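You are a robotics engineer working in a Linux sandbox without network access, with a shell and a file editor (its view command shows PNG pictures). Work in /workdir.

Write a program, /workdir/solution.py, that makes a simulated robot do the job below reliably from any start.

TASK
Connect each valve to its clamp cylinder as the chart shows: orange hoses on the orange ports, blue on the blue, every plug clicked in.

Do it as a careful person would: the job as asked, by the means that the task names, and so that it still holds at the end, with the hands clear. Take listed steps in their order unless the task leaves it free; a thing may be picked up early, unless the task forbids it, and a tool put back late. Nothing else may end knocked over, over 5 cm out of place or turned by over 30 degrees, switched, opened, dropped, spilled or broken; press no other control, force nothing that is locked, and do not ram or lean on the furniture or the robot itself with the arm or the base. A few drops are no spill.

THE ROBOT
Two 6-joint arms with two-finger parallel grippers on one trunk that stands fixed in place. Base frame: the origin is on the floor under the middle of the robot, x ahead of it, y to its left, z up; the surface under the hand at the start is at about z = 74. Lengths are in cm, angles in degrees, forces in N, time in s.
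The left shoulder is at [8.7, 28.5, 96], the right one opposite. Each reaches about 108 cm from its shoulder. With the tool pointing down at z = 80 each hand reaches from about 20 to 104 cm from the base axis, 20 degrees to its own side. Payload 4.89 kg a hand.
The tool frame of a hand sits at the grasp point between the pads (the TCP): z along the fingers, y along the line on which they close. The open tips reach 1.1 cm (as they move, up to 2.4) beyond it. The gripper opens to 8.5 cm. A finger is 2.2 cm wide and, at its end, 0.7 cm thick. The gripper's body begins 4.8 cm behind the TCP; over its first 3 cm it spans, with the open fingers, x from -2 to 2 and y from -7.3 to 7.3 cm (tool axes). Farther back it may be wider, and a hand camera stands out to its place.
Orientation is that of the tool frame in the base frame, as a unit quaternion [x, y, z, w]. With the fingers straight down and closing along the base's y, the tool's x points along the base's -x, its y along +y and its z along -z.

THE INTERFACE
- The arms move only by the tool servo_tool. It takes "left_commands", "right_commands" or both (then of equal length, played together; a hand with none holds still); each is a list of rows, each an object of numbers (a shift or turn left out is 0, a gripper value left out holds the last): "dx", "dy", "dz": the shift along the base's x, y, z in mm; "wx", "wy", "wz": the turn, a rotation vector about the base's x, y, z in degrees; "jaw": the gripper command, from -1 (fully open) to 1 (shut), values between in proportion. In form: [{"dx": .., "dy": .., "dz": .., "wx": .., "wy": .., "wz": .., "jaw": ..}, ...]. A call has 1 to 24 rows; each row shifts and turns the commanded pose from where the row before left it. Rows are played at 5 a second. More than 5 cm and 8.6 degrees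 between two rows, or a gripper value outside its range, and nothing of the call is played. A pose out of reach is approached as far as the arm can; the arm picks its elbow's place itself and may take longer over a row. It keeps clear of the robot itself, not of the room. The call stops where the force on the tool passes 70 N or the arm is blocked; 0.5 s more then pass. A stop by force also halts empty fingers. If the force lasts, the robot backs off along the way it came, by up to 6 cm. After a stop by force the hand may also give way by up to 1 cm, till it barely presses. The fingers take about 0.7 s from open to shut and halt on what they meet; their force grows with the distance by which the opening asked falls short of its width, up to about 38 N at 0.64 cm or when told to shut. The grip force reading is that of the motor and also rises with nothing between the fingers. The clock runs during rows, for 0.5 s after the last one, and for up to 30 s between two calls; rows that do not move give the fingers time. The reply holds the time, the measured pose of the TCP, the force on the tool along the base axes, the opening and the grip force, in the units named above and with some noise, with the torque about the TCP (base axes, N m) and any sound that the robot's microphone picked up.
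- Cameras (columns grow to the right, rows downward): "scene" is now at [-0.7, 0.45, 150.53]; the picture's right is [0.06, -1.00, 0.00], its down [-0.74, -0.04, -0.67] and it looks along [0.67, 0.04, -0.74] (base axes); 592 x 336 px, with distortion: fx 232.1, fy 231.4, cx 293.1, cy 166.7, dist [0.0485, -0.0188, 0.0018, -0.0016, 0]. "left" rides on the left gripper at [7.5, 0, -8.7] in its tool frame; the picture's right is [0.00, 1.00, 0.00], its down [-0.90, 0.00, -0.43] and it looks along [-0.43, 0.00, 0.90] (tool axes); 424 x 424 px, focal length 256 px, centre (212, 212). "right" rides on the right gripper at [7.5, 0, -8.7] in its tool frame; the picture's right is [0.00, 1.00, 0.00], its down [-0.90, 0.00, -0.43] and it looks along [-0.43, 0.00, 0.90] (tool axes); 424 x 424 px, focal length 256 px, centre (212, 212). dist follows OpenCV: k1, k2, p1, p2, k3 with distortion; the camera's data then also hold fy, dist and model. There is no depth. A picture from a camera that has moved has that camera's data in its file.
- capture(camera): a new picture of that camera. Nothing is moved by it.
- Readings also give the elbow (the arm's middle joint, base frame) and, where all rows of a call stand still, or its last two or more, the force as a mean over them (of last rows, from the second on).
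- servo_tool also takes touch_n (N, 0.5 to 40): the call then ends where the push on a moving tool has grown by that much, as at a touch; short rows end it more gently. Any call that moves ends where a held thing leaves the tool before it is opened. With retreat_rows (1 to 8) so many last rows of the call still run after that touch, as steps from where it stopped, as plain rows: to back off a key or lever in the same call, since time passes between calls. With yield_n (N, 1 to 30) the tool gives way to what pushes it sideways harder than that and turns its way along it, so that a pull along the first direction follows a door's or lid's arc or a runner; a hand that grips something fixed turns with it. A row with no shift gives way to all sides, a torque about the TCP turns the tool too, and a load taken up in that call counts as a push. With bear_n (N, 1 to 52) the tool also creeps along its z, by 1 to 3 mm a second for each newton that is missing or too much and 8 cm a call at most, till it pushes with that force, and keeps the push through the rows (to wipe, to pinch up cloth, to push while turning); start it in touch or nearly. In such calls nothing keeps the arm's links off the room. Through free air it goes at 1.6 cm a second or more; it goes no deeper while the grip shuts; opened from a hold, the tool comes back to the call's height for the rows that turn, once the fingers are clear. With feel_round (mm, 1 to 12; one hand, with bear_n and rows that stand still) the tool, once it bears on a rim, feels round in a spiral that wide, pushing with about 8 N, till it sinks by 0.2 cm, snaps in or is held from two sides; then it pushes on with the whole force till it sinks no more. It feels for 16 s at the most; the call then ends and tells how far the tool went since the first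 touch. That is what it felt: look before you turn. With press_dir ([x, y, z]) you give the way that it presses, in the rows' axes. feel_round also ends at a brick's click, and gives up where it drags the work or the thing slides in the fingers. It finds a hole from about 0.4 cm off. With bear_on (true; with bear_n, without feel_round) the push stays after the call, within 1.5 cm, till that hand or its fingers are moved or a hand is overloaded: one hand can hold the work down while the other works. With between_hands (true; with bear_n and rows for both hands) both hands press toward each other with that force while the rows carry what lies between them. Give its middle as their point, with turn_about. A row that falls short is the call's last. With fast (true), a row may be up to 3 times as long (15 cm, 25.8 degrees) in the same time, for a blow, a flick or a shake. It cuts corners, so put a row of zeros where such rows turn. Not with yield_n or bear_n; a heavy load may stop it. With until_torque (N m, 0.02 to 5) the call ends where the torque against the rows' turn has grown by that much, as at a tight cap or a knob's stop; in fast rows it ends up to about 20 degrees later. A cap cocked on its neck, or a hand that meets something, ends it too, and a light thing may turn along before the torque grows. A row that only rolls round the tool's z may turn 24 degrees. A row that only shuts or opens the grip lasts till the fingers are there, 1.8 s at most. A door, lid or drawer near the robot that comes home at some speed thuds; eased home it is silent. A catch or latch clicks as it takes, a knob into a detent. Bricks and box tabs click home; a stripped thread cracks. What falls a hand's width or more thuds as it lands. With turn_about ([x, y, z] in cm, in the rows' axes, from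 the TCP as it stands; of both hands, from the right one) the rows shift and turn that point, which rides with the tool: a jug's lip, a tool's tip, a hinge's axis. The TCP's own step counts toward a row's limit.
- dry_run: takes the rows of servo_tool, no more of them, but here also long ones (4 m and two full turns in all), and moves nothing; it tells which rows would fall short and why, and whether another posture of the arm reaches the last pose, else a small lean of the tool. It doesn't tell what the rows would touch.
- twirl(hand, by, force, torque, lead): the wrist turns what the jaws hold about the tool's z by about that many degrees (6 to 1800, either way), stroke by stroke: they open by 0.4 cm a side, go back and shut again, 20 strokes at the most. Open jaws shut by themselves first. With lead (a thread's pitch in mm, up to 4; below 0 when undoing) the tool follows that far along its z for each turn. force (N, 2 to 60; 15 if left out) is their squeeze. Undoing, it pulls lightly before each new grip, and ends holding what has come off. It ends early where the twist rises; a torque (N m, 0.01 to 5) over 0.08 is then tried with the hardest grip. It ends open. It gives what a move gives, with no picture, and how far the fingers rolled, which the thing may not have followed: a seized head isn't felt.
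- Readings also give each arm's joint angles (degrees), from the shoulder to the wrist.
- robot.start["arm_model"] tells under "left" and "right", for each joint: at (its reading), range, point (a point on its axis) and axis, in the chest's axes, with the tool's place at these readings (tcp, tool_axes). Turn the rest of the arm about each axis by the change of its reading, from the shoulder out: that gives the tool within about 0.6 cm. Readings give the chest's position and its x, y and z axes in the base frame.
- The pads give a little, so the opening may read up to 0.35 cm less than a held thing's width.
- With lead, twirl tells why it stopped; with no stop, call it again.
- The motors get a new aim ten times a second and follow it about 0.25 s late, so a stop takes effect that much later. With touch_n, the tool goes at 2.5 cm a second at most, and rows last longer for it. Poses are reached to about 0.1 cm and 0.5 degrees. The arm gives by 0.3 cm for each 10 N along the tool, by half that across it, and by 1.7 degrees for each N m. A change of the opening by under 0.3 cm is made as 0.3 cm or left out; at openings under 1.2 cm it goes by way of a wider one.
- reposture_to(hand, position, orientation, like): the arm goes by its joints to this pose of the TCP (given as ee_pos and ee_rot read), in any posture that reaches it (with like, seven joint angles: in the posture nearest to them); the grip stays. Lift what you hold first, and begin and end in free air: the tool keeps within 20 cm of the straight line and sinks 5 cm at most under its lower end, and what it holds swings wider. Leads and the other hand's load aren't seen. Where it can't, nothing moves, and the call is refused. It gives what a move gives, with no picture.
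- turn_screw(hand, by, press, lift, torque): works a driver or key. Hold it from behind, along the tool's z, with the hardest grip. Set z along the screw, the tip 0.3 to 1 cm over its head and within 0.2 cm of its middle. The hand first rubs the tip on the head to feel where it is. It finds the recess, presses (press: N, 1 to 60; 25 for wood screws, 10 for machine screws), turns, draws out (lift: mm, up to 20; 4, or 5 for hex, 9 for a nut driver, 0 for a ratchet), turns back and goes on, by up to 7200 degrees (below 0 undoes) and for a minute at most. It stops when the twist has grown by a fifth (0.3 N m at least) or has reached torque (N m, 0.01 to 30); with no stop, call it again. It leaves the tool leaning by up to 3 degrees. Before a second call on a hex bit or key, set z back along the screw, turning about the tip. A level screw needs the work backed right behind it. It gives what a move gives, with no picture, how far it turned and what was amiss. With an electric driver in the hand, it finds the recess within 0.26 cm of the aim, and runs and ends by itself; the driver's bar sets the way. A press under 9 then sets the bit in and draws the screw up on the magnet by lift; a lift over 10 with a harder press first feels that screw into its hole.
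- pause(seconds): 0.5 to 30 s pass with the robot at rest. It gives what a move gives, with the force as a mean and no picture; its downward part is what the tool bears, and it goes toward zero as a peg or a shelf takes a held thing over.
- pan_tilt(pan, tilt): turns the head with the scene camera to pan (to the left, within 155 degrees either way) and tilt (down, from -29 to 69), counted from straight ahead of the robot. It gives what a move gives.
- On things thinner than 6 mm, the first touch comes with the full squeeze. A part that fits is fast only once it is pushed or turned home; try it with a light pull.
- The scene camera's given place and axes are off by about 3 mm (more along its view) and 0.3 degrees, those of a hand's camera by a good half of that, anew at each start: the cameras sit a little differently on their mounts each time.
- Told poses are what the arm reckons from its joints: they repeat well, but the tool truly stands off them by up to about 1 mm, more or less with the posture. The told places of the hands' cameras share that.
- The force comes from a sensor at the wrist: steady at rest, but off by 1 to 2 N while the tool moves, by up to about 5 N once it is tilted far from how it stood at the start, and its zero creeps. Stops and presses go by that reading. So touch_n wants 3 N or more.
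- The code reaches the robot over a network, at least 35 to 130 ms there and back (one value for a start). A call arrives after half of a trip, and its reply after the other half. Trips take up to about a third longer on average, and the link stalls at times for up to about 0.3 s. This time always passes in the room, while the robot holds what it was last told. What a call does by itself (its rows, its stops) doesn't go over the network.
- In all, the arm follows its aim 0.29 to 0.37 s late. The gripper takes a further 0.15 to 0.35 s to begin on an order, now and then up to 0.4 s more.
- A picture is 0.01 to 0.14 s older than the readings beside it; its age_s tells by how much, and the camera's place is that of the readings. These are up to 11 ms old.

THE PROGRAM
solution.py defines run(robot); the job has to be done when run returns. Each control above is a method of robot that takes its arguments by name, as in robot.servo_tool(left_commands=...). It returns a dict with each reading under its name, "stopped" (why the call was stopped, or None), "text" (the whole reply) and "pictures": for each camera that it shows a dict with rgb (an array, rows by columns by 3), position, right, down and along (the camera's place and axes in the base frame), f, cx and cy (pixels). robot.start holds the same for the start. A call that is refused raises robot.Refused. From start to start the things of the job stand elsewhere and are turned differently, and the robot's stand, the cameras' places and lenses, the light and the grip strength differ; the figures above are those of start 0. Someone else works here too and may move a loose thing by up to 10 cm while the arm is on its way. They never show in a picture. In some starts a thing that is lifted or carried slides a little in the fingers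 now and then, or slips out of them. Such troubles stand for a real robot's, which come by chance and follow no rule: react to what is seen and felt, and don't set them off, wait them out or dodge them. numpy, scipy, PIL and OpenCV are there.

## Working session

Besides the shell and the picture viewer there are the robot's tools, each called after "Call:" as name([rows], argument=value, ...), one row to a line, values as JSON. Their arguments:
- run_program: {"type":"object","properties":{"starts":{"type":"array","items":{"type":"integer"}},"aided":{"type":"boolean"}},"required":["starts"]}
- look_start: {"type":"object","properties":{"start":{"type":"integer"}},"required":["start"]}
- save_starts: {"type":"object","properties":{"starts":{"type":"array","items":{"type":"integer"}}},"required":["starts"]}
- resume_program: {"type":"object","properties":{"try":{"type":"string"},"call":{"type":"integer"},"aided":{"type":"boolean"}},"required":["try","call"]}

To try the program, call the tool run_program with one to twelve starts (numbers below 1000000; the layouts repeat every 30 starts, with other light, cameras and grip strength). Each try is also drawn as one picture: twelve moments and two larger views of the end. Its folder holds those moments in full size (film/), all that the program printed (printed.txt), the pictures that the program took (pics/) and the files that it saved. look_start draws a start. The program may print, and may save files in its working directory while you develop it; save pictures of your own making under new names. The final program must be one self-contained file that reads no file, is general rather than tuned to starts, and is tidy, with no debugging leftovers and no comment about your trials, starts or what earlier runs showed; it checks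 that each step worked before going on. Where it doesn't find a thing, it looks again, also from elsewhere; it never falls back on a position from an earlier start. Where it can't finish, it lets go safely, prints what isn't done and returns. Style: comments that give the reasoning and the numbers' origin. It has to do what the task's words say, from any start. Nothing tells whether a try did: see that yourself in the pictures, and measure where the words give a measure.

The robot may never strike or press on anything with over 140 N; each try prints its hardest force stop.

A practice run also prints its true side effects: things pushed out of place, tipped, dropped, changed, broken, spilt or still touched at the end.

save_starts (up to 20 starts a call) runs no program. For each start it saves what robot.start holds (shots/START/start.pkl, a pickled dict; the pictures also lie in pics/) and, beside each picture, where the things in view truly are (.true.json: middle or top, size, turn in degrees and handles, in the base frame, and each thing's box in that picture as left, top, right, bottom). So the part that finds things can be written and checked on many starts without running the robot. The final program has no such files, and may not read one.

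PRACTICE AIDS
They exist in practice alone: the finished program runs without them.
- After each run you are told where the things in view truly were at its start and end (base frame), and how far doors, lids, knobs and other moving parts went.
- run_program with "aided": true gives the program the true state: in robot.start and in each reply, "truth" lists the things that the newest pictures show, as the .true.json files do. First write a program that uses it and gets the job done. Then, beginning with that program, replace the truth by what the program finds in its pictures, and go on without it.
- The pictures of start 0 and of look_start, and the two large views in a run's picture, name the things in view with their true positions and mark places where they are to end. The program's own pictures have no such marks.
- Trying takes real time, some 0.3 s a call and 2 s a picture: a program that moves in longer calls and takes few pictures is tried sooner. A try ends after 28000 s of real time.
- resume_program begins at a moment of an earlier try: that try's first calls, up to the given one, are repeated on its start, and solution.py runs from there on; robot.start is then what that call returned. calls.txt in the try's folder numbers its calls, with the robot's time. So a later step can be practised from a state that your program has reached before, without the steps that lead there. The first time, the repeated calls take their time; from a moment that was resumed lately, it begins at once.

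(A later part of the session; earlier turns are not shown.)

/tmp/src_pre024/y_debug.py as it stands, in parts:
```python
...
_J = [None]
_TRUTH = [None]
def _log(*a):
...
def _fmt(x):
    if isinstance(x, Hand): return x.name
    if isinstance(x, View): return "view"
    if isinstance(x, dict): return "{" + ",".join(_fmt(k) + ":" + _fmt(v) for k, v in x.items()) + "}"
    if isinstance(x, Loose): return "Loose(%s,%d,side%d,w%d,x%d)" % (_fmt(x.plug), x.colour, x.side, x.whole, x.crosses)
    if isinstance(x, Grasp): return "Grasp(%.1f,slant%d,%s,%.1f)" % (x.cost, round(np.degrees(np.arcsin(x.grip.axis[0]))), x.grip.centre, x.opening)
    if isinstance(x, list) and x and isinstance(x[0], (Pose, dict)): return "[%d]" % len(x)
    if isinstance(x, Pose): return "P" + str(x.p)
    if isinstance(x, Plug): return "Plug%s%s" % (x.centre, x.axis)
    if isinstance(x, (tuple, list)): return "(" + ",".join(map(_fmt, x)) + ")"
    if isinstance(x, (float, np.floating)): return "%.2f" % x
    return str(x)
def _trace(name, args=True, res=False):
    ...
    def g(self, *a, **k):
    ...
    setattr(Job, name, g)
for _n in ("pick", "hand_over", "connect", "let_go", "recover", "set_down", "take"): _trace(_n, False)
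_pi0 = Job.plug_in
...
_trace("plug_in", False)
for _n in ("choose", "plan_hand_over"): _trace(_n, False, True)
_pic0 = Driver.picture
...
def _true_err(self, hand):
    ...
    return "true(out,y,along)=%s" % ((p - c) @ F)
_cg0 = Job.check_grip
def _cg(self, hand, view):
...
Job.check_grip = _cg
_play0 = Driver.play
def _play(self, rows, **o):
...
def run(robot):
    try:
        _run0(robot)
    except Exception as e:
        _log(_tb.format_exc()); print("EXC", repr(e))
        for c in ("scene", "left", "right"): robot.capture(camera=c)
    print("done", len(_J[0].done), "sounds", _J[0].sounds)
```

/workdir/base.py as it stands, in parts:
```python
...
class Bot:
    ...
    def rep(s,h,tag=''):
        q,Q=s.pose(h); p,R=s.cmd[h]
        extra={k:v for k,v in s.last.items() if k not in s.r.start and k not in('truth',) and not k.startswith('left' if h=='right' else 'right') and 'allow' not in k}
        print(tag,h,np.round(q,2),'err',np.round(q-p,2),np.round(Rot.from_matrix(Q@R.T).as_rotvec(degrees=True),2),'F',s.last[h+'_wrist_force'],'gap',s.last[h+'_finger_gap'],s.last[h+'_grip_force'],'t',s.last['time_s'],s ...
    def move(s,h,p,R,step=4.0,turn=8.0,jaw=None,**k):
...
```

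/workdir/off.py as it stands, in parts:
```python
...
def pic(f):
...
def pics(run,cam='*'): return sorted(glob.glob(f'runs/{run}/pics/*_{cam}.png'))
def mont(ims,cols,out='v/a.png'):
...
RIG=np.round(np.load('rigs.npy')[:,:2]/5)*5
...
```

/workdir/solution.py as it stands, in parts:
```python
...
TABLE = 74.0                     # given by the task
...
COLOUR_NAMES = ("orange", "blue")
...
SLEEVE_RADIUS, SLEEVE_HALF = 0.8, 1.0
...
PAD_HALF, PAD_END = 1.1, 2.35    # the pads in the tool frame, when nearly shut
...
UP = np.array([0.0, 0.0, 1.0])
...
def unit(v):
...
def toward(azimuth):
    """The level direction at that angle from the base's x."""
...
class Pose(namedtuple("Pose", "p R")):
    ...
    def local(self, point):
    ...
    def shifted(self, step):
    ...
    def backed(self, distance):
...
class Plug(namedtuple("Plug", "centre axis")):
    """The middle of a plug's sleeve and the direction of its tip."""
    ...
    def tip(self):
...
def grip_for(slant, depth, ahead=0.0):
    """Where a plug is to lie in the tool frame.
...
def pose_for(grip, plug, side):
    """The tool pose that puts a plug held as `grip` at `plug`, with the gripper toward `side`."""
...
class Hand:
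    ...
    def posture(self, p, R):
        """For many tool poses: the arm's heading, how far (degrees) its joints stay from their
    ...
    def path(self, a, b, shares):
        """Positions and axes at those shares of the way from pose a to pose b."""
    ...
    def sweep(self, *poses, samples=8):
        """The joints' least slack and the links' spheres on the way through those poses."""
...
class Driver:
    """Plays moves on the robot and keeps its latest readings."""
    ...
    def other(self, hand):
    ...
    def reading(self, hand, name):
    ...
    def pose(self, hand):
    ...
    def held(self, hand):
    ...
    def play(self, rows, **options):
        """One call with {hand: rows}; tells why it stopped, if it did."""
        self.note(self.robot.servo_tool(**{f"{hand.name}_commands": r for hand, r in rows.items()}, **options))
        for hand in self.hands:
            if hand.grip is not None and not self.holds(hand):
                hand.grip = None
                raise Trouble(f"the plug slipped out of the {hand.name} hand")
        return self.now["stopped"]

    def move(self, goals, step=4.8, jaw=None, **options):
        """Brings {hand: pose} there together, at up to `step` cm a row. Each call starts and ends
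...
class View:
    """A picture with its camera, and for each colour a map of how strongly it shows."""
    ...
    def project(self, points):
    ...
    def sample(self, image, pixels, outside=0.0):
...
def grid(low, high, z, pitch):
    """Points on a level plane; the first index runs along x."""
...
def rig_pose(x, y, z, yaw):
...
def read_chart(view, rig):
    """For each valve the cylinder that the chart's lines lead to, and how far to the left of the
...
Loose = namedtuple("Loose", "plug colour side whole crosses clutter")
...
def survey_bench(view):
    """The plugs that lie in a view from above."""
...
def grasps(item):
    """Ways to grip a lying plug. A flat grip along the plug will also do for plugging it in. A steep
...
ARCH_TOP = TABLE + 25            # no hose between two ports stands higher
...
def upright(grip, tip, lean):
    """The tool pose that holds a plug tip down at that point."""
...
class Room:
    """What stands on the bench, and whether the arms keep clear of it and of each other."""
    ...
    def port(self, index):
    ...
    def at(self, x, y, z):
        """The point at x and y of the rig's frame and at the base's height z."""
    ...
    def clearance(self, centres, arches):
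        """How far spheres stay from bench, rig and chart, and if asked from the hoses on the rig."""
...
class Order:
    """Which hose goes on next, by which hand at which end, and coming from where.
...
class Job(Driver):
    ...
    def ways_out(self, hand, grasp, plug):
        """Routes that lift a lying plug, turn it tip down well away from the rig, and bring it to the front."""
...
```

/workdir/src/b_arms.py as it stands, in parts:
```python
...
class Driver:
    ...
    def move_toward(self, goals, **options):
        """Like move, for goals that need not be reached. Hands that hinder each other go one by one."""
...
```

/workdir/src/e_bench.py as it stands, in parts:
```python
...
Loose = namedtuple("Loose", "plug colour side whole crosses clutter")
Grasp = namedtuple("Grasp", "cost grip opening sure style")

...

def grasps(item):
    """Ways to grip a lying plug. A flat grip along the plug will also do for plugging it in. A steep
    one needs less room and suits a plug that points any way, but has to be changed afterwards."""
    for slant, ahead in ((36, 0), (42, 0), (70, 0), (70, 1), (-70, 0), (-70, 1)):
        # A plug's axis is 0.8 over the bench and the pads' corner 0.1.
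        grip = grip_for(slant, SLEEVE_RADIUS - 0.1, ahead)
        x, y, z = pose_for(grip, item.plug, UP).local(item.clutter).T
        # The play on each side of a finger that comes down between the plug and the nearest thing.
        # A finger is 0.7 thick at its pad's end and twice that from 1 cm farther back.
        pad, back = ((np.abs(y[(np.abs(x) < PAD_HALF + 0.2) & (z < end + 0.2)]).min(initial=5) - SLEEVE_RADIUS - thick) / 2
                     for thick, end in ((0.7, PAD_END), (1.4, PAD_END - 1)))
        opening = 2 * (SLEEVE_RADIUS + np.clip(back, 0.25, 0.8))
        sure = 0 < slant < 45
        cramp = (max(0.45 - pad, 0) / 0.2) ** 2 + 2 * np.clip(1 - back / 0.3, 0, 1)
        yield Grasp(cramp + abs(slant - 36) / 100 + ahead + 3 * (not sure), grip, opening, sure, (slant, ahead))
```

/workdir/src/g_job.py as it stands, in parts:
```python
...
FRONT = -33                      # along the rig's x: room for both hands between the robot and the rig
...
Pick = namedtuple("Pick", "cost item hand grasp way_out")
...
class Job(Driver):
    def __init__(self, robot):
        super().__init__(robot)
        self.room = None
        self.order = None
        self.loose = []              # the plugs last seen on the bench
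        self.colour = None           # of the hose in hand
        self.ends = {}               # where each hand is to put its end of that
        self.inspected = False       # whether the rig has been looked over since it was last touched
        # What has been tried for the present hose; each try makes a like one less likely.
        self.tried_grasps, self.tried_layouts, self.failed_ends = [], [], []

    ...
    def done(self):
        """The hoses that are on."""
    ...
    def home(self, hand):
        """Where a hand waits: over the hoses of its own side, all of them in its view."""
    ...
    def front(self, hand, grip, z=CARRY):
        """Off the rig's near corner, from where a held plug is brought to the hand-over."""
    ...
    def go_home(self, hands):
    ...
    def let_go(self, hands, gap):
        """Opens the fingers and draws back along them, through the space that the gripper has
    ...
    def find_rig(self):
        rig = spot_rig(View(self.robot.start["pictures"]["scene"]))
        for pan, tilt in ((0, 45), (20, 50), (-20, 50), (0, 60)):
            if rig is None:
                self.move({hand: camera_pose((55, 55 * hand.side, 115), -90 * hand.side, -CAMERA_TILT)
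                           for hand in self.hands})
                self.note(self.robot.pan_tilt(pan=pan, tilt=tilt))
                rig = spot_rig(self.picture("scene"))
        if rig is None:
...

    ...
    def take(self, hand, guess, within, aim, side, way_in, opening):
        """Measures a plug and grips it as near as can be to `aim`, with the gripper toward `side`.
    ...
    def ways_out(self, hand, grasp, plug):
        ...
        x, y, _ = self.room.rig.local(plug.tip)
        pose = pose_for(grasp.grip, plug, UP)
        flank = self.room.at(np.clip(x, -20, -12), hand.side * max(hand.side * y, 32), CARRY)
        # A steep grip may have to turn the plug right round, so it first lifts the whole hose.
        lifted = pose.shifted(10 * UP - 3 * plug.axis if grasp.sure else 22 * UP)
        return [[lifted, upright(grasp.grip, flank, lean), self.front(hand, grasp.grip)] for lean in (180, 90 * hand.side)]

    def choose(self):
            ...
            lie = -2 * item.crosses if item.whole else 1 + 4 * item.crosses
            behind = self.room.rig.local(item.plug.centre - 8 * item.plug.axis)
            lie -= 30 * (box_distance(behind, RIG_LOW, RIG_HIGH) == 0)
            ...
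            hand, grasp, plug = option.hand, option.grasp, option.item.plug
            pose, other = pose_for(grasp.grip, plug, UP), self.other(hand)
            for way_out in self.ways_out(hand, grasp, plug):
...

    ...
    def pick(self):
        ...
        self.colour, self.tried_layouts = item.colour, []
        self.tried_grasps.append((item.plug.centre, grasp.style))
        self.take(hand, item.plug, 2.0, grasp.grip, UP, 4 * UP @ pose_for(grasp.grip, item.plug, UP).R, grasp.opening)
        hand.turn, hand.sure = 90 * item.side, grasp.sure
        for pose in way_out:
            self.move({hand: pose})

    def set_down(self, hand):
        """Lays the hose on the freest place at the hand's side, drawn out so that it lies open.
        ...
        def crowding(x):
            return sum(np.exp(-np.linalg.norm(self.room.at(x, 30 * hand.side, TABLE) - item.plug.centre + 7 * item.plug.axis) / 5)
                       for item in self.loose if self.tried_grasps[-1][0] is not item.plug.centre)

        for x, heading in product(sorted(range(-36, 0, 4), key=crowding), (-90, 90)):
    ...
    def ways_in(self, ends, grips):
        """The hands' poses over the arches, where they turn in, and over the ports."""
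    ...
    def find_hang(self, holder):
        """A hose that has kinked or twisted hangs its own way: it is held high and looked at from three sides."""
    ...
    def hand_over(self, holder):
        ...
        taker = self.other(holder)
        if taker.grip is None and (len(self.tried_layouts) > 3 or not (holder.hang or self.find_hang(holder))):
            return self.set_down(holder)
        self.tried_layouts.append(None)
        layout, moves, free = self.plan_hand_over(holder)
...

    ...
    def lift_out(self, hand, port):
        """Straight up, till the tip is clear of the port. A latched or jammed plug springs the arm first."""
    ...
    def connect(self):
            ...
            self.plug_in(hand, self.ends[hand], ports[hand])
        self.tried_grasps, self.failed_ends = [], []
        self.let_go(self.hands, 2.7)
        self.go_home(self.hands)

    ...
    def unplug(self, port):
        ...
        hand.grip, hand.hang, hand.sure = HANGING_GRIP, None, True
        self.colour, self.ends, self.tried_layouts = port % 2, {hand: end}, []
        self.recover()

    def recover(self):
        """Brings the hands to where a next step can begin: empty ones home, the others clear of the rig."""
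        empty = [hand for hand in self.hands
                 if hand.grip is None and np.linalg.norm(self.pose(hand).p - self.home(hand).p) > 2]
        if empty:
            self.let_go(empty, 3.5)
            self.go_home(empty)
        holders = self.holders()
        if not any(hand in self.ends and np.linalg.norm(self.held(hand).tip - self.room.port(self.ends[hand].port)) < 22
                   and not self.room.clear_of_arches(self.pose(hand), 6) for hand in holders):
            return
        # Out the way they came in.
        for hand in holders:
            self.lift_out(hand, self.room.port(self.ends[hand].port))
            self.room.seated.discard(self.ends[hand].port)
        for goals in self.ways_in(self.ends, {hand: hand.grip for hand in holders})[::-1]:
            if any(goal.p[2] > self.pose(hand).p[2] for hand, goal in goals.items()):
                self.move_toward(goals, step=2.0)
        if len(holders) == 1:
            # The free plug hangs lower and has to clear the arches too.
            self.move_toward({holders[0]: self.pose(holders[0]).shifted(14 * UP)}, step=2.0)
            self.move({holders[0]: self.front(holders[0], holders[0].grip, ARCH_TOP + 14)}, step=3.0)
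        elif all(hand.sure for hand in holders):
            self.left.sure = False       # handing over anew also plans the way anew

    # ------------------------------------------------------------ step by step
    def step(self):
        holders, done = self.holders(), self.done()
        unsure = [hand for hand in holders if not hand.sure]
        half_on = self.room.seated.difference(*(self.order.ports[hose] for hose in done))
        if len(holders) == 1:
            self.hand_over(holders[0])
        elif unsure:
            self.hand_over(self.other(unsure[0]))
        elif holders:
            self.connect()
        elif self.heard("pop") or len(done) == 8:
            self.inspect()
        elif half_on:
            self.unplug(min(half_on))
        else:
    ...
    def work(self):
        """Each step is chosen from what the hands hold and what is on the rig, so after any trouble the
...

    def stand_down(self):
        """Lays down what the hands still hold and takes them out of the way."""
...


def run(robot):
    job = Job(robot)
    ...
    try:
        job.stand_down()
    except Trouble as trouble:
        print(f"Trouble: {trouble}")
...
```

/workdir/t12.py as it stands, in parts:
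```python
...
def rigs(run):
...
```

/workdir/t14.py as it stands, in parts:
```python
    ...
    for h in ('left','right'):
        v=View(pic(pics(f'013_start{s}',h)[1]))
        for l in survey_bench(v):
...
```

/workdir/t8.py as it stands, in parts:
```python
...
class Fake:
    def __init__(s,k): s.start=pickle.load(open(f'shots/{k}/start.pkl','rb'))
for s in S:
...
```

```bash
cd /workdir; python3 - <<'E'
s=open('src/g_job.py').read()
def rep(a,b,n=1):
    global s
    assert s.count(a)>=1,a
    s=s.replace(a,b)
rep('''        self.inspected = False       # whether''','''        self.at_ports = False        # whether the hands are on their way there, or there
        self.inspected = False       # whether''')
rep('''        self.tried_grasps.append((item.plug.centre, grasp.style))
''','''        self.tried_grasps.append((item.plug.centre, grasp.style))
        self.loose = [other for other in self.loose
                      if other.colour != item.colour or np.linalg.norm(other.plug.centre - item.plug.centre) > 6]
''')
rep('''            return sum(np.exp(-np.linalg.norm(self.room.at(x, 30 * hand.side, TABLE) - item.plug.centre + 7 * item.plug.axis) / 5)
                       for item in self.loose if self.tried_grasps[-1][0] is not item.plug.centre)
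''','''            place = self.room.at(x, 32 * hand.side, TABLE)
            return sum(np.exp(-np.linalg.norm(item.plug.centre - 7 * item.plug.axis - place) / 5) for item in self.loose)
''')
rep('''        if taker.grip is None and (len(self.tried_layouts) > 3 or not (holder.hang or self.find_hang(holder))):
            return self.set_down(holder)
''','''        if len(self.tried_layouts) > 3 or not (holder.hang or self.find_hang(holder)):
            return self.free_hands()
''')
rep('''        self.inspected = False
        try:''','''        self.at_ports, self.inspected = True, False
        try:''')
rep("self.tried_grasps, self.failed_ends = [], []\n        self.let_go","self.tried_grasps, self.failed_ends, self.at_ports = [], [], False\n        self.let_go")
rep("self.colour, self.ends, self.tried_layouts = port % 2, {hand: end}, []","self.colour, self.ends, self.tried_layouts, self.at_ports = port % 2, {hand: end}, [], True")
a=s.index("    def recover(self)"); b=s.index("    # ------------------------------------------------------------ step by step")
s=s[:a]+'''    def recover(self):
        """Brings the hands to where a next step can begin: empty ones home, the others clear of the rig."""
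        # A hose that has left one hand but is fast at that end can't be carried off by the other.
        tied = self.at_ports and any(hand.grip is None and end.port in self.room.seated for hand, end in self.ends.items())
        empty = [hand for hand in self.hands
                 if (hand.grip is None or tied) and np.linalg.norm(self.pose(hand).p - self.home(hand).p) > 2]
        if empty:
            self.let_go(empty, 3.2)
            self.go_home(empty)
        if self.at_ports and self.holders():
            self.leave_ports(self.holders())
        self.at_ports = False

    def leave_ports(self, holders):
        """Pulls out what has been plugged in and goes back the way it came."""
        for hand in holders:
            self.lift_out(hand, self.room.port(self.ends[hand].port))
            self.room.seated.discard(self.ends[hand].port)
        for goals in self.ways_in(self.ends, {hand: hand.grip for hand in holders})[::-1]:
            if any(goal.p[2] > self.pose(hand).p[2] for hand, goal in goals.items()):
                self.move_toward(goals, step=2.0)
        if len(holders) == 1:
            # The free plug hangs lower and has to clear the arches too.
            self.move_toward({holders[0]: self.pose(holders[0]).shifted(14 * UP)}, step=2.0)
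            self.move({holders[0]: self.front(holders[0], holders[0].grip, ARCH_TOP + 14)}, step=3.0)
        elif all(hand.sure for hand in holders):
            self.left.sure = False       # handing over anew also plans the way anew

    def free_hands(self):
        """Lays down the hose in hand."""
        holders = self.holders()
        if len(holders) == 2:
            for z in (ARCH_TOP, TABLE + 1.5):
                self.move({hand: upright(hand.grip, self.room.at(FRONT, 9 * hand.side, z), 90 * hand.side)
                           for hand in holders})
            self.let_go(holders, 4.0)
            self.go_home(holders)
        elif holders:
            self.set_down(holders[0])

'''+s[b:]
a=s.index("    def stand_down(self)"); b=s.index("def run(robot)")
s=s[:a].rstrip()+"\n\n\n"+s[b:]
rep("        job.stand_down()\n","        job.recover()\n        job.free_hands()\n")
open('src/g_job.py','w').write(s)

s=open('src/y_debug.py').read()
rep('''for _n in ("pick", "hand_over", "connect", "let_go", "recover", "set_down", "take"): _trace(_n, False)''',
'''for _n in ("pick", "hand_over", "connect", "let_go", "recover", "set_down", "take", "unplug", "free_hands"): _trace(_n, False)''')
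rep('''for _n in ("choose", "plan_hand_over"): _trace(_n, False, True)''','''for _n in ("search", "plan_hand_over"): _trace(_n, False, True)
_fh0 = Job.find_hang
def _fh(self, holder):
    r = _fh0(self, holder); _log("find_hang", r, _fmt(holder.hang), "turn %.0f" % holder.turn, _true_free(self, holder)); return r
Job.find_hang = _fh
def _things():
    t = _TRUTH[0]
    return [] if not t else t["things"] if isinstance(t, dict) else t
def _true_free(self, holder):
    h = self.held(holder); c = h.centre + 0.7 * h.axis
    ps = sorted((np.array(t["centre"]) - c for t in _things() if COLOUR_NAMES[self.colour] + " hose plug" in t["name"]), key=np.linalg.norm)
    return "true plugs rel " + " ".join(str(p.round(1)) for p in ps[:2])''')
a=s.index("_cg0 = Job.check_grip"); b=s.index("_play0 = Driver.play")
s=s[:a]+'''_tk0 = Job.take
def _tk(self, hand, guess, *a):
    _tk0(self, hand, guess, *a)
    _log("  grip", hand.name, _fmt(hand.grip), "gap %.2f" % self.reading(hand, "finger_gap"), "off", self.held(hand).centre - guess.centre, "axis", self.held(hand).axis)
Job.take = _tk
_fp0 = Job.find_port
def _fp(self, hand, i):
    r = _fp0(self, hand, i); _log("  hover", hand.name, "F", self.reading(hand, "wrist_force"), _true_err(self, hand)); return r
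Job.find_port = _fp
_mv0 = Driver.move
def _mv(self, goals, *a, **k):
    try: return _mv0(self, goals, *a, **k)
    except Blocked as e:
        if "touch_n" not in k: _log("  BLOCKED", {h.name: (g.p - self.pose(h).p).round(1).tolist() for h, g in goals.items()}, " ".join(self.now.get("text", "").split())[:330])
        raise
Driver.move = _mv
_st0 = Job.step
class _Stop(Exception): pass
_LIMIT = 1700
def _st(self):
    if self.now.get("time_s", 0) > _LIMIT: raise _Stop("time")
    return _st0(self)
Job.step = _st
_in0 = Job.inspect
def _in(self):
    before = set(self.room.seated); _log("inspect"); _in0(self); _log("  INSPECT unseen", before - self.room.seated)
Job.inspect = _in
'''+s[b:]
rep('''    print("done", len(_J[0].done), "sounds", _J[0].sounds)''','''    print("done", len(_J[0].done()), "sounds", _J[0].sounds)''')
rep('''    if isinstance(x, list) and x and''','''    if isinstance(x, Pick): return "Pick(%.1f,%s)" % (x.cost, ",".join(map(_fmt, x[1:4])))
    if isinstance(x, list) and x and''')
open('src/y_debug.py','w').write(s)
E
./build.sh src/y_debug.py; python3 -m pyflakes solution.py 2>&1 | head; cat > t20.py <<'E'
# offline smoke test with a fake robot that follows the rows; pictures from an earlier run
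from off import *
import pickle,time
import solution
from solution import *
class Fake:
    class Refused(Exception): pass
    def __init__(s,k):
        s.start=pickle.load(open(f'shots/{k}/start.pkl','rb')); s.now={k:v for k,v in s.start.items() if k!='pictures'}; s.now['time_s']=0
    def servo_tool(s,**k):
        n=s.now=dict(s.now); n['stopped']=None; n['heard']=None
        for h in('left','right'):
            rows=k.get(h+'_commands',[]); assert len(rows)<=24
            for r in rows:
                d=np.array([r.get(a,0) for a in('dx','dy','dz')]); w=np.array([r.get(a,0) for a in('wx','wy','wz')]); assert np.linalg.norm(d)<=50 and np.linalg.norm(w)<=8.6,(d,w)
                if k.get('touch_n')==33: d=d*.53; n['heard']='snap'; n['stopped']='touch'
                n[h+'_ee_pos']=np.array(n[h+'_ee_pos'])+d/10; n[h+'_ee_rot']=(Rotation.from_rotvec(w,degrees=True)*Rotation.from_quat(n[h+'_ee_rot'])).as_quat()
                if 'jaw' in r: n[h+'_finger_gap']=max(1.6,(1-r['jaw'])/2*8.52)
        n['time_s']+=.6+.2*max(len(k.get(h+'_commands',[])) for h in('left','right'))
        return n
for s in map(int,sys.argv[1:]):
    if os.path.exists('log.txt'): os.remove('log.txt')
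    j=Job(Fake(s)); solution._J[0]=j; j.room=Room(rig_pose(*RIG[s],79,0)); loose=[]
    links,m=read_chart(View(pic(pics(f'013_start{s}','left')[2])),j.room.rig); j.room.chart=(m-21,m+21); j.order=Order(j.room,j.hands,links)
    for h in j.hands: loose+=survey_bench(View(pic(pics(f'013_start{s}',h.name)[1])))
    j.go_home(j.hands); j.look=lambda h:h; j.loose=loose
    solution.survey_bench=lambda h:[l for l in j.left_over if (l.plug.centre[1]>RIG[s][1])==(h.side>0)]
    solution.plug_near=lambda v,c,g,w:g; F=solution.fit_plug; solution.fit_plug=lambda v,c,g,*a:g; j.find_port=lambda h,i:j.room.port(i); solution.shows_seated=lambda *a:True
    j.left_over=loose; p0=j.pick
    def pick(): p0(); j.left_over=j.loose
    j.pick=pick; t=time.time(); j.work(); print(s,RIG[s],len(loose),'done',len(j.done()),j.now['time_s'],round(time.time()-t,1))
    print('  ',*[re.sub(r'.*Pick\(([-\d.]+),Loose.*\],(\d),side(-?1),(w.),(x.)\),(.)[a-z]+,Grasp\(([0-9.]+),slant(-?\d+).*\n',r'\6\2\4\5(\1,\8)',l) for l in open('log.txt') if 'Pick' in l])
    solution.fit_plug=F
E
python3 t20.py 29 7 16 12 27 9 8 6 3 15 25 10
```

```text
python3.13: No module named pyflakes
Trouble: no loose hose is in reach
Trouble: no loose hose is in reach
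Trouble: no loose hose is in reach
Trouble: no loose hose is in reach
Trouble: no loose hose is in reach
Trouble: no loose hose is in reach
Trouble: no loose hose is in reach
Trouble: no loose hose is in reach
Trouble: no loose hose is in reach
Trouble: no loose hose is in reach
Trouble: no loose hose is in reach
Trouble: no loose hose is in reach
Trouble: no loose hose is in reach
Trouble: no loose hose is in reach
29 [85.  5.] 15 done 7 1063.3999999999999 31.0
   l0w1x1(-1.7,36) l1w1x0(0.3,36) l0w1x0(0.5,36) r1w0x0(4.5,70) r0w1x0(0.1,36) l1w0x1(7.4,36) r0w1x0(0.7,36)
7 [90. -0.] 16 done 8 600.7999999999994 0.8
   r1w1x1(-1.4,36) l0w1x0(0.6,36) r1w1x0(0.1,36) l0w0x0(1.2,42) r0w0x0(1.1,36) l1w1x0(0.1,36) r0w0x0(2.4,36) r1w0x0(1.2,36)
16 [90.  0.] 16 done 8 597.3999999999995 0.8
   r0w1x0(0.1,36) l1w1x1(-1.7,36) l1w1x0(0.1,36) r0w1x0(0.6,36) l0w0x0(1.1,36) r1w1x0(0.1,36) l0w0x1(6.5,36) r1w1x0(2.3,36)
12 [ 75. -10.] 16 done 8 648.5999999999999 1.0
   r0w1x0(0.1,36) r1w1x0(0.1,36) r1w1x0(0.4,36) r0w1x0(1.2,36) l0w0x0(1.1,36) l1w0x1(7.2,42) l0w1x1(1.9,36) r1w1x0(9.9,70)
27 [75. 10.] 16 done 8 585.9999999999998 0.9
   r0w1x0(0.1,36) r1w1x0(0.1,36) l1w1x0(0.1,36) l0w1x0(0.1,36) l0w0x0(1.1,36) l1w1x0(7.4,36) r0w0x1(5.7,36) r1w0x1(6.6,36)
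9 [80. 10.] 16 done 8 605.0 1.5
   l1w1x0(0.3,36) l0w1x0(0.5,36) l0w1x0(0.7,36) r1w1x0(0.7,36) l0w0x0(3.7,36) l1w0x0(3.1,36) r0w1x1(6.5,42) r1w0x1(6.7,36)
8 [ 80. -10.] 16 done 8 639.5999999999999 1.1
   l0w1x1(-1.5,36) l1w1x0(0.2,36) r0w1x0(0.9,36) r1w0x0(3.2,36) l0w0x0(1.1,36) l1w0x1(7.1,36) r0w0x1(7.0,36) r1w0x1(9.3,36)
6 [80.  0.] 15 done 8 593.7999999999997 0.7
   r0w1x0(0.1,36) r1w1x0(0.1,36) l1w1x0(0.1,36) r0w1x0(0.6,36) l0w0x0(1.1,36) r1w1x0(0.1,36) l0w0x1(8.3,36) l1w0x1(5.9,36)
3 [75. -5.] 16 done 8 597.8 0.8
   r0w1x0(0.1,36) r1w1x0(0.1,36) l1w1x0(0.1,36) r0w0x0(2.2,36) l0w0x0(1.1,36) r1w1x0(0.1,36) l0w1x0(6.2,36) r1w0x0(2.9,36)
15 [75. -5.] 16 done 8 621.2 0.9
   r1w1x1(-1.0,42) r0w1x0(0.1,36) l1w1x0(0.4,36) l0w1x0(0.1,36) l0w0x0(4.5,70) r1w1x0(3.7,36) r0w0x1(5.7,36) r1w0x0(2.9,36)
25 [80. -0.] 16 done 8 589.5999999999997 1.1
   r0w1x1(-1.9,36) r1w1x0(0.1,36) l1w1x0(0.1,36) l0w1x0(0.1,36) l0w1x0(0.1,36) l1w1x0(0.2,36) r0w1x0(0.7,36) r1w0x1(5.2,36)
10 [75. -5.] 16 done 8 592.7999999999997 0.8
   r0w1x0(0.1,36) r1w1x0(0.1,36) l1w1x0(0.1,36) l0w1x0(0.1,36) r0w0x0(1.1,36) l1w1x0(1.7,42) l0w1x0(4.6,36) r1w0x0(2.9,36)
```

```bash
cd /workdir; sed -i 's/item.plug.centre - 8 \* item.plug.axis/item.plug.centre - 12 * item.plug.axis/' src/g_job.py; ./build.sh src/y_debug.py; python3 t20.py 29 | tail -2;  python3 - <<'E'
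from off import *
from solution import *
rig=rig_pose(*RIG[29],79,0)
for l in survey_bench(View(pic(pics('013_start29','right')[1]))): print(rig.local(l.plug.centre),l.plug.axis,l[1:5])
E
grep -h -E "blue hose plug" shots/29/pics/*right*.true.json | head -0; python3 -c "
import json,glob
for f in glob.glob('/workdir/shots/29/pics/*scene*.true.json'):
    d=json.load(open(f)); d=d['things'] if isinstance(d,dict) else d
    for t in d: print(t['name'],t.get('centre'))
"
```

```text
29 [85.  5.] 15 done 7 1064.3999999999999 26.9
   r1w0x0(-24.0,70) l0w1x1(-1.4,36) l0w1x0(0.5,36) l1w1x0(0.7,36) r0w1x0(0.1,36) l1w0x1(7.4,36) r0w1x0(0.7,36)
[-23.84 -24.42  -4.22] [-0.58  0.82  0.01] (0, -1, True, False)
[ -3.11 -24.83  -4.2 ] [-0.38  0.92  0.  ] (0, -1, True, False)
[ -7.3 -26.6  -4.2] [-0.38  0.92 -0.01] (0, 1, True, False)
[-28.59 -28.34  -4.21] [-0.67  0.74  0.01] (0, 1, True, False)
[ -7.74 -19.27  -4.21] [ 0.58 -0.81 -0.02] (1, -1, False, False)
[ 10.02 -23.4   -4.21] [-0.39  0.92 -0.  ] (1, -1, False, False)
[-15.39 -24.08  -4.22] [ 0.39 -0.92 -0.01] (1, 1, False, False)
orange air hose [65.3, -29.5, 74.4]
orange hose plug [56.0, -22.9, 74.8]
orange hose plug [60.9, -18.9, 74.8]
blue air hose [54.3, 34.1, 74.4]
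blue hose plug [49.3, 24.0, 74.8]
blue hose plug [53.7, 22.9, 74.8]
orange air hose [65.1, 41.3, 74.4]
orange hose plug [61.5, 30.6, 74.8]
orange hose plug [66.1, 30.1, 74.8]
blue air hose [68.0, -8.7, 78.6]
blue hose plug [70.0, -19.7, 75.0]
blue hose plug [77.7, -14.7, 75.2]
orange air hose [84.1, -30.2, 74.4]
orange hose plug [77.7, -21.0, 74.8]
orange hose plug [81.9, -19.2, 74.8]
blue air hose [84.1, 40.5, 74.4]
```

```bash
cd /workdir; python3 - <<'E'
from off import *
from solution import *
import pickle
class F: start=pickle.load(open('shots/29/start.pkl','rb'))
j=Job(F); j.room=Room(rig_pose(*RIG[29],79,0)); j.room.seated=set(range(16))
links,m=read_chart(View(pic(pics(f'013_start29','left')[2])),j.room.rig); j.room.chart=(m-21,m+21); print(m)
l=survey_bench(View(pic(pics('013_start29','right')[1])))[5]; h=j.right
for g in grasps(l):
    pose=pose_for(g.grip,l.plug,UP)
    for w in j.ways_out(h,g,l.plug):
        r=[j.home(h),pose.shifted(4*UP).backed(7),pose]+w
        print(g.style,[(round(h.sweep(a,b)[0]),round(j.room.clearance(h.sweep(a,b)[1],True),1)) for a,b in zip(r,r[1:])])
E
python3 - <<'E'
import json,glob,numpy as np
R=np.round(np.load('/workdir/rigs.npy')[:,:2]/5)*5
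for s in range(30):
    P=set()
    for f in glob.glob(f'/workdir/shots/{s}/pics/*.true.json'):
        d=json.load(open(f)); d=d['things'] if isinstance(d,dict) else d
        P|={tuple(t['centre']) for t in d if 'plug' in t['name']}
    P=np.array(list(P)); Q=P[:,:2]-R[s]
    print(s,R[s],len(P),'x',Q[:,0].min().round(),Q[:,0].max().round(),'|y|',abs(Q[:,1]).min().round(),abs(Q[:,1]).max().round(),'z',P[:,2].max())
E
```

```text
5.1328125
(36, 0) [(-15, np.float64(10.4)), (-15, np.float64(2.3)), (-15, np.float64(2.3)), (-15, np.float64(10.8)), (31, np.float64(13.3))]
(36, 0) [(-15, np.float64(10.4)), (-15, np.float64(2.3)), (-15, np.float64(2.3)), (-15, np.float64(10.1)), (34, np.float64(18.0))]
(42, 0) [(-15, np.float64(11.6)), (-15, np.float64(3.0)), (-15, np.float64(3.0)), (-15, np.float64(10.5)), (27, np.float64(13.3))]
(42, 0) [(-15, np.float64(11.6)), (-15, np.float64(3.0)), (-15, np.float64(3.0)), (-15, np.float64(10.0)), (29, np.float64(18.4))]
(70, 0) [(-15, np.float64(8.1)), (-15, np.float64(4.2)), (-15, np.float64(4.2)), (-15, np.float64(7.2)), (0, np.float64(12.1))]
(70, 0) [(-15, np.float64(8.1)), (-15, np.float64(4.2)), (-15, np.float64(4.2)), (-15, np.float64(9.3)), (8, np.float64(15.5))]
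(70, 1) [(-15, np.float64(7.3)), (-15, np.float64(4.2)), (-15, np.float64(4.2)), (-15, np.float64(6.6)), (0, np.float64(11.1))]
(70, 1) [(-15, np.float64(7.3)), (-15, np.float64(4.2)), (-15, np.float64(4.2)), (-15, np.float64(8.8)), (8, np.float64(14.5))]
(-70, 0) [(-15, np.float64(8.1)), (-15, np.float64(4.2)), (-15, np.float64(4.2)), (-15, np.float64(8.9)), (-9, np.float64(-1.0))]
(-70, 0) [(-15, np.float64(8.1)), (-15, np.float64(4.2)), (-15, np.float64(4.2)), (-15, np.float64(9.3)), (8, np.float64(19.0))]
(-70, 1) [(-15, np.float64(7.3)), (-15, np.float64(4.2)), (-15, np.float64(4.2)), (-15, np.float64(8.3)), (-9, np.float64(-2.0))]
(-70, 1) [(-15, np.float64(7.3)), (-15, np.float64(4.2)), (-15, np.float64(4.2)), (-15, np.float64(8.9)), (8, np.float64(18.0))]
0 [75.  5.] 10 x -31.0 -4.0 |y| 19.0 25.0 z 74.8
1 [80. -5.] 10 x -36.0 -3.0 |y| 15.0 25.0 z 74.8
2 [80.  0.] 10 x -32.0 -5.0 |y| 20.0 28.0 z 74.8
3 [75. -5.] 10 x -34.0 -3.0 |y| 15.0 27.0 z 75.0
4 [85. -5.] 10 x -39.0 -3.0 |y| 14.0 22.0 z 74.9
5 [85.  0.] 10 x -37.0 -3.0 |y| 14.0 23.0 z 74.8
6 [80.  0.] 10 x -33.0 -2.0 |y| 14.0 24.0 z 74.8
7 [90. -0.] 10 x -38.0 -5.0 |y| 11.0 28.0 z 74.8
8 [ 80. -10.] 10 x -34.0 -6.0 |y| 21.0 29.0 z 75.0
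9 [80. 10.] 10 x -35.0 -12.0 |y| 14.0 28.0 z 75.0
10 [75. -5.] 10 x -31.0 -3.0 |y| 17.0 28.0 z 75.0
11 [80.  5.] 10 x -37.0 -4.0 |y| 10.0 22.0 z 74.9
12 [ 75. -10.] 10 x -39.0 -1.0 |y| 15.0 27.0 z 75.0
13 [85.  0.] 10 x -36.0 -4.0 |y| 18.0 27.0 z 74.8
14 [80.  5.] 10 x -30.0 -9.0 |y| 19.0 28.0 z 74.8
15 [75. -5.] 10 x -38.0 -3.0 |y| 12.0 26.0 z 74.9
16 [90.  0.] 10 x -34.0 -4.0 |y| 16.0 29.0 z 75.0
17 [80.  0.] 10 x -35.0 -4.0 |y| 18.0 26.0 z 74.8
18 [85.  0.] 10 x -38.0 -3.0 |y| 11.0 28.0 z 74.8
19 [85.  5.] 10 x -33.0 -3.0 |y| 18.0 29.0 z 74.8
20 [80.  5.] 10 x -37.0 -12.0 |y| 17.0 26.0 z 74.9
21 [80.  0.] 10 x -32.0 -4.0 |y| 14.0 25.0 z 74.8
22 [80.  0.] 10 x -36.0 -3.0 |y| 20.0 26.0 z 74.9
23 [85. -5.] 10 x -37.0 -3.0 |y| 20.0 24.0 z 74.8
24 [80.  5.] 10 x -39.0 -5.0 |y| 9.0 28.0 z 74.8
25 [80. -0.] 10 x -30.0 -7.0 |y| 18.0 29.0 z 75.0
26 [75.  0.] 10 x -30.0 -5.0 |y| 20.0 26.0 z 74.8
27 [75. 10.] 10 x -38.0 -4.0 |y| 12.0 28.0 z 74.8
28 [75.  0.] 10 x -33.0 -10.0 |y| 19.0 23.0 z 74.9
29 [85.  5.] 10 x -36.0 -3.0 |y| 18.0 28.0 z 75.2
```

```bash
cd /workdir; python3 - <<'E'
from off import *
from solution import *
import pickle
R=np.round(np.load('rigs.npy')[:,:2]/5)*5
ims=[]
for s in range(30):
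    v=View(pickle.load(open(f'shots/{s}/start.pkl','rb'))['pictures']['scene'])
    g=grid((32,-62),(106,62),74.7,0.33)[::-1,::-1]
    im=v.sample(v.rgb,v.project(g)).astype(np.uint8).copy()
    for sy in(42,-42): cv2.circle(im,(int((62-sy)/.33),int((106-6)/.33)),int(88/.33),(255,255,0),1)
    cv2.putText(im,str(s),(4,20),0,.7,(255,255,255),2); ims.append(im)
mont(ims,5)
E
```

```text
(no output)
```

View /workdir/v/a.png

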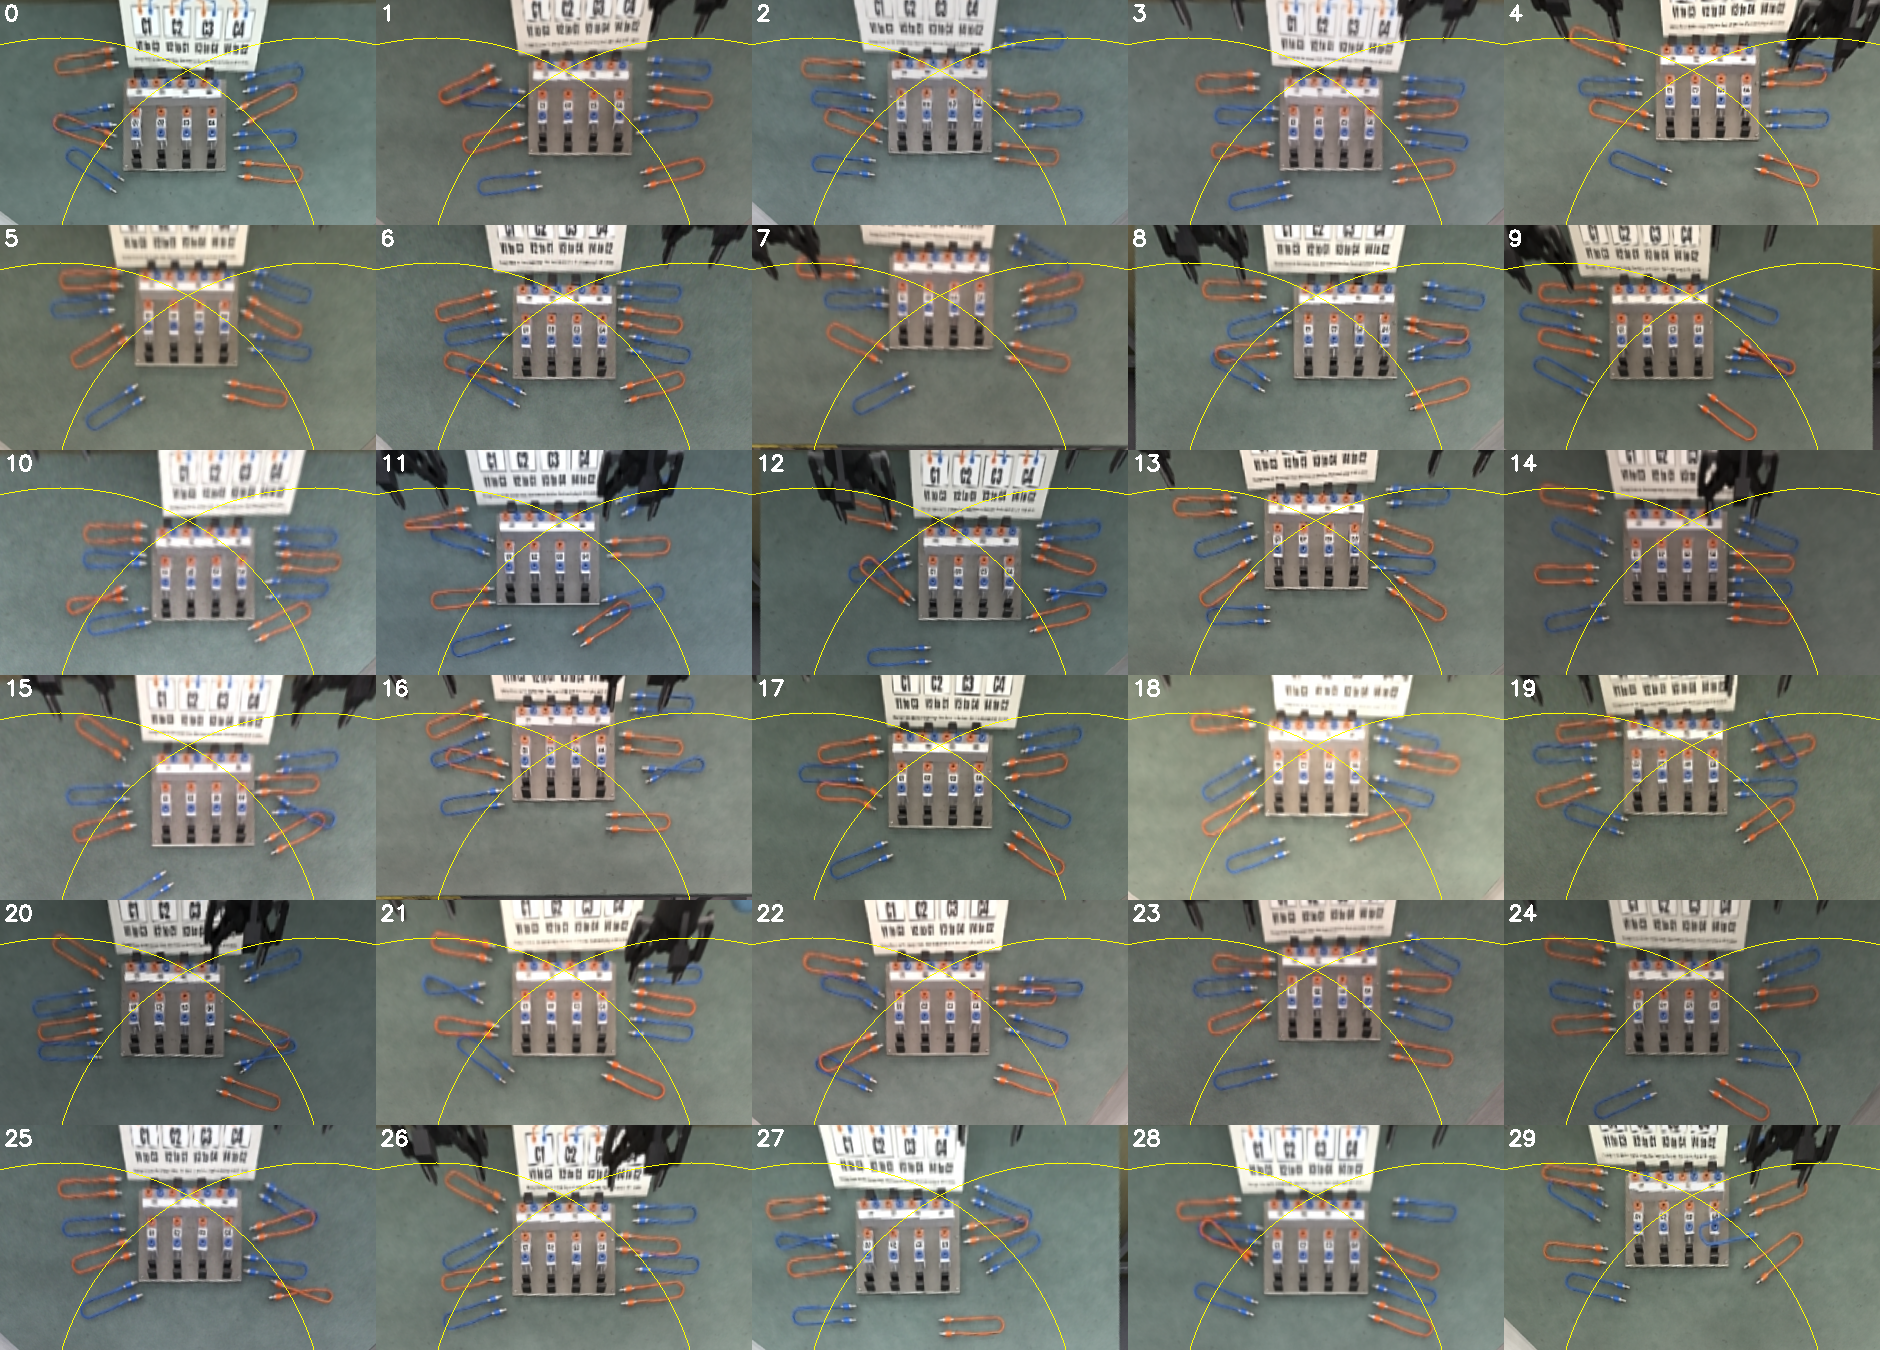

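```bash
cd /workdir; python3 - <<'E'
from off import *
from solution import *
import pickle
class F: start=pickle.load(open('shots/29/start.pkl','rb'))
j=Job(F); h=j.right; print(h.upper,h.fore,h.knuckle,h.offset,h.length,h.shoulder)
def excess(pose):
    for d in np.arange(-15,15,.1):
        p=pose.p-d*unit((pose.p-h.shoulder)*(1,1,0))
        if h.posture(p[None],pose.R[None])[1][0]>0: return round(d,1)
for name,plug in (('29',Plug(np.array([95,-18.4,74.8]),unit(np.array([-.39,.92,0])))),('2',Plug(np.array([91,-22,74.8]),unit(np.array([0,1.,0])))),('16',Plug(np.array([95,-24,74.8]),unit(np.array([0,1.,0]))))):
  print(name)
  for slant in (36,42,70,89,-70,-55,-40):
    out=[]
    for roll in (0,8,15,25):
        lat=np.cross(UP,plug.axis); lat*=np.sign(-lat[0])
        out.append(excess(pose_for(grip_for(slant,.7),plug,UP+np.tan(np.radians(roll))*lat)))
    print(slant,*out)
E
grep -h "Loose(Plug\[ *9" runs/018*/log.txt | cut -c1-150
```

```text
42.496032897801555 39.202717941456775 9.996890928800696 13.403413020009143 24.203004292937393 [  6.   -41.99  96.  ]
29
36 7.2 4.6 2.5 -0.3
42 6.0 3.2 0.9 -2.2
70 2.0 -1.5 -4.4 -8.0
89 0.3 -3.2 -6.1 -9.8
-70 2.0 -1.5 -4.4 -8.0
-55 3.9 0.7 -2.0 -5.4
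-40 6.4 3.7 1.4 -1.6
2
36 -6.8 -9.2 -11.0 -13.0
42 -7.0 -9.5 -11.5 -13.8
70 -6.1 -9.5 -12.2 -15.0
89 -4.5 -8.0 -10.8 -14.3
-70 -6.1 -9.5 -12.2 -15.0
-55 -6.8 -9.8 -12.2 -15.0
-40 -6.9 -9.4 -11.3 -13.6
16
36 -2.6 -5.0 -6.9 -9.0
42 -2.8 -5.4 -7.5 -9.9
70 -2.4 -5.8 -8.5 -11.9
89 -1.0 -4.5 -7.4 -10.9
-70 -2.4 -5.8 -8.5 -11.9
-55 -2.9 -5.9 -8.3 -11.3
-40 -2.8 -5.3 -7.3 -9.6
 543.6   -> (Loose(Plug[ 94.99 -25.43  74.78][-0.01  1.   -0.  ],1,side1,w1,x0),right,Grasp(0.0,slant36,[-0.57  0.    1.89],3.2),[3])
 714.5   -> (Loose(Plug[92.67 27.59 74.78][ 0.36 -0.93  0.01],0,side-1,w1,x0),left,Grasp(0.0,slant36,[-0.57  0.    1.89],3.2),[3])
  27.7   -> (Loose(Plug[91.48 30.75 74.79][-0.14 -0.99  0.01],0,side1,w1,x1),left,Grasp(0.1,slant42,[-0.5   0.    1.97],3.2),[3])
```

```bash
cd /workdir; python3 - <<'E'
s=open('src/e_bench.py').read()
def rep(a,b):
    global s
    assert a in s,a
    s=s.replace(a,b)
rep('"cost grip opening sure style")','"cost grip side opening sure style")')
a=s.index("def grasps(item)")
s=s[:a]+'''def grasps(item):
    """Ways to grip a lying plug. A flat grip along the plug will also do for plugging it in. A steep
    one needs less room and suits a plug that points any way, but has to be changed afterwards.
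    Rolled sideways by 12 degrees, it has only 0.4 of the plug's side but reaches 5 cm farther."""
    for style in ((36, 0, 0), (42, 0, 0), (70, 0, 0), (70, 1, 0), (-70, 0, 0), (-70, 1, 0), (78, 0, 12), (78, 0, -12)):
        slant, ahead, roll = style
        # A plug's axis is 0.8 over the bench and the pads' corner 0.1.
        grip = grip_for(slant, SLEEVE_RADIUS - 0.1, ahead)
        side = Rotation.from_rotvec(roll * item.plug.axis, degrees=True).apply(UP)
        x, y, z = pose_for(grip, item.plug, side).local(item.clutter).T
        # The play on each side of a finger that comes down between the plug and the nearest thing.
        # A finger is 0.7 thick at its pad's end and twice that from 1 cm farther back.
        pad, back = ((np.abs(y[(np.abs(x) < PAD_HALF + 0.2) & (z < end + 0.2)]).min(initial=5) - SLEEVE_RADIUS - thick) / 2
                     for thick, end in ((0.7, PAD_END), (1.4, PAD_END - 1)))
        opening = 2 * (SLEEVE_RADIUS + np.clip(back, 0.25, 0.4 if roll else 0.8))
        sure = 0 < slant < 45
        cramp = (max(0.45 - pad, 0) / 0.2) ** 2 + 2 * np.clip(1 - back / 0.3, 0, 1)
        yield Grasp(cramp + abs(slant - 36) / 100 + ahead + abs(roll) / 6 + 3 * (not sure), grip, side, opening, sure, style)


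'''
open('src/e_bench.py','w').write(s)
s=open('src/g_job.py').read()
rep("pose = pose_for(grasp.grip, plug, UP)\n","pose = pose_for(grasp.grip, plug, grasp.side)\n")
rep("pose, other = pose_for(grasp.grip, plug, UP),","pose, other = pose_for(grasp.grip, plug, grasp.side),")
rep("        self.take(hand, item.plug, 2.0, grasp.grip, UP, 4 * UP @ pose_for(grasp.grip, item.plug, UP).R, grasp.opening)",
"        way_in = 4 * grasp.side @ pose_for(grasp.grip, item.plug, grasp.side).R\n        self.take(hand, item.plug, 2.0, grasp.grip, grasp.side, way_in, grasp.opening)")
rep("if grasp.sure else 22 * UP)","if grasp.sure else 22 * UP - max(plug.tip[0] - 80, 0) * toward(0))")
open('src/g_job.py','w').write(s)
E
sed -i 's/_LIMIT = .*/_LIMIT = 250/' src/y_debug.py; ./build.sh src/y_debug.py; sed -i 's/^_LIMIT = .*/_LIMIT = 2500/' solution.py;  python3 t20.py 29 | tail -2; ./build.sh src/y_debug.py
```

```text
29 [85.  5.] 15 done 8 634.1999999999999 3.5
   r1w0x0(-24.0,70) l0w1x1(-1.4,36) l0w1x0(0.5,36) l1w1x0(0.7,36) r0w1x0(0.1,36) l1w0x1(7.4,36) r0w1x0(0.7,36) r1w0x0(8.3,78)
```

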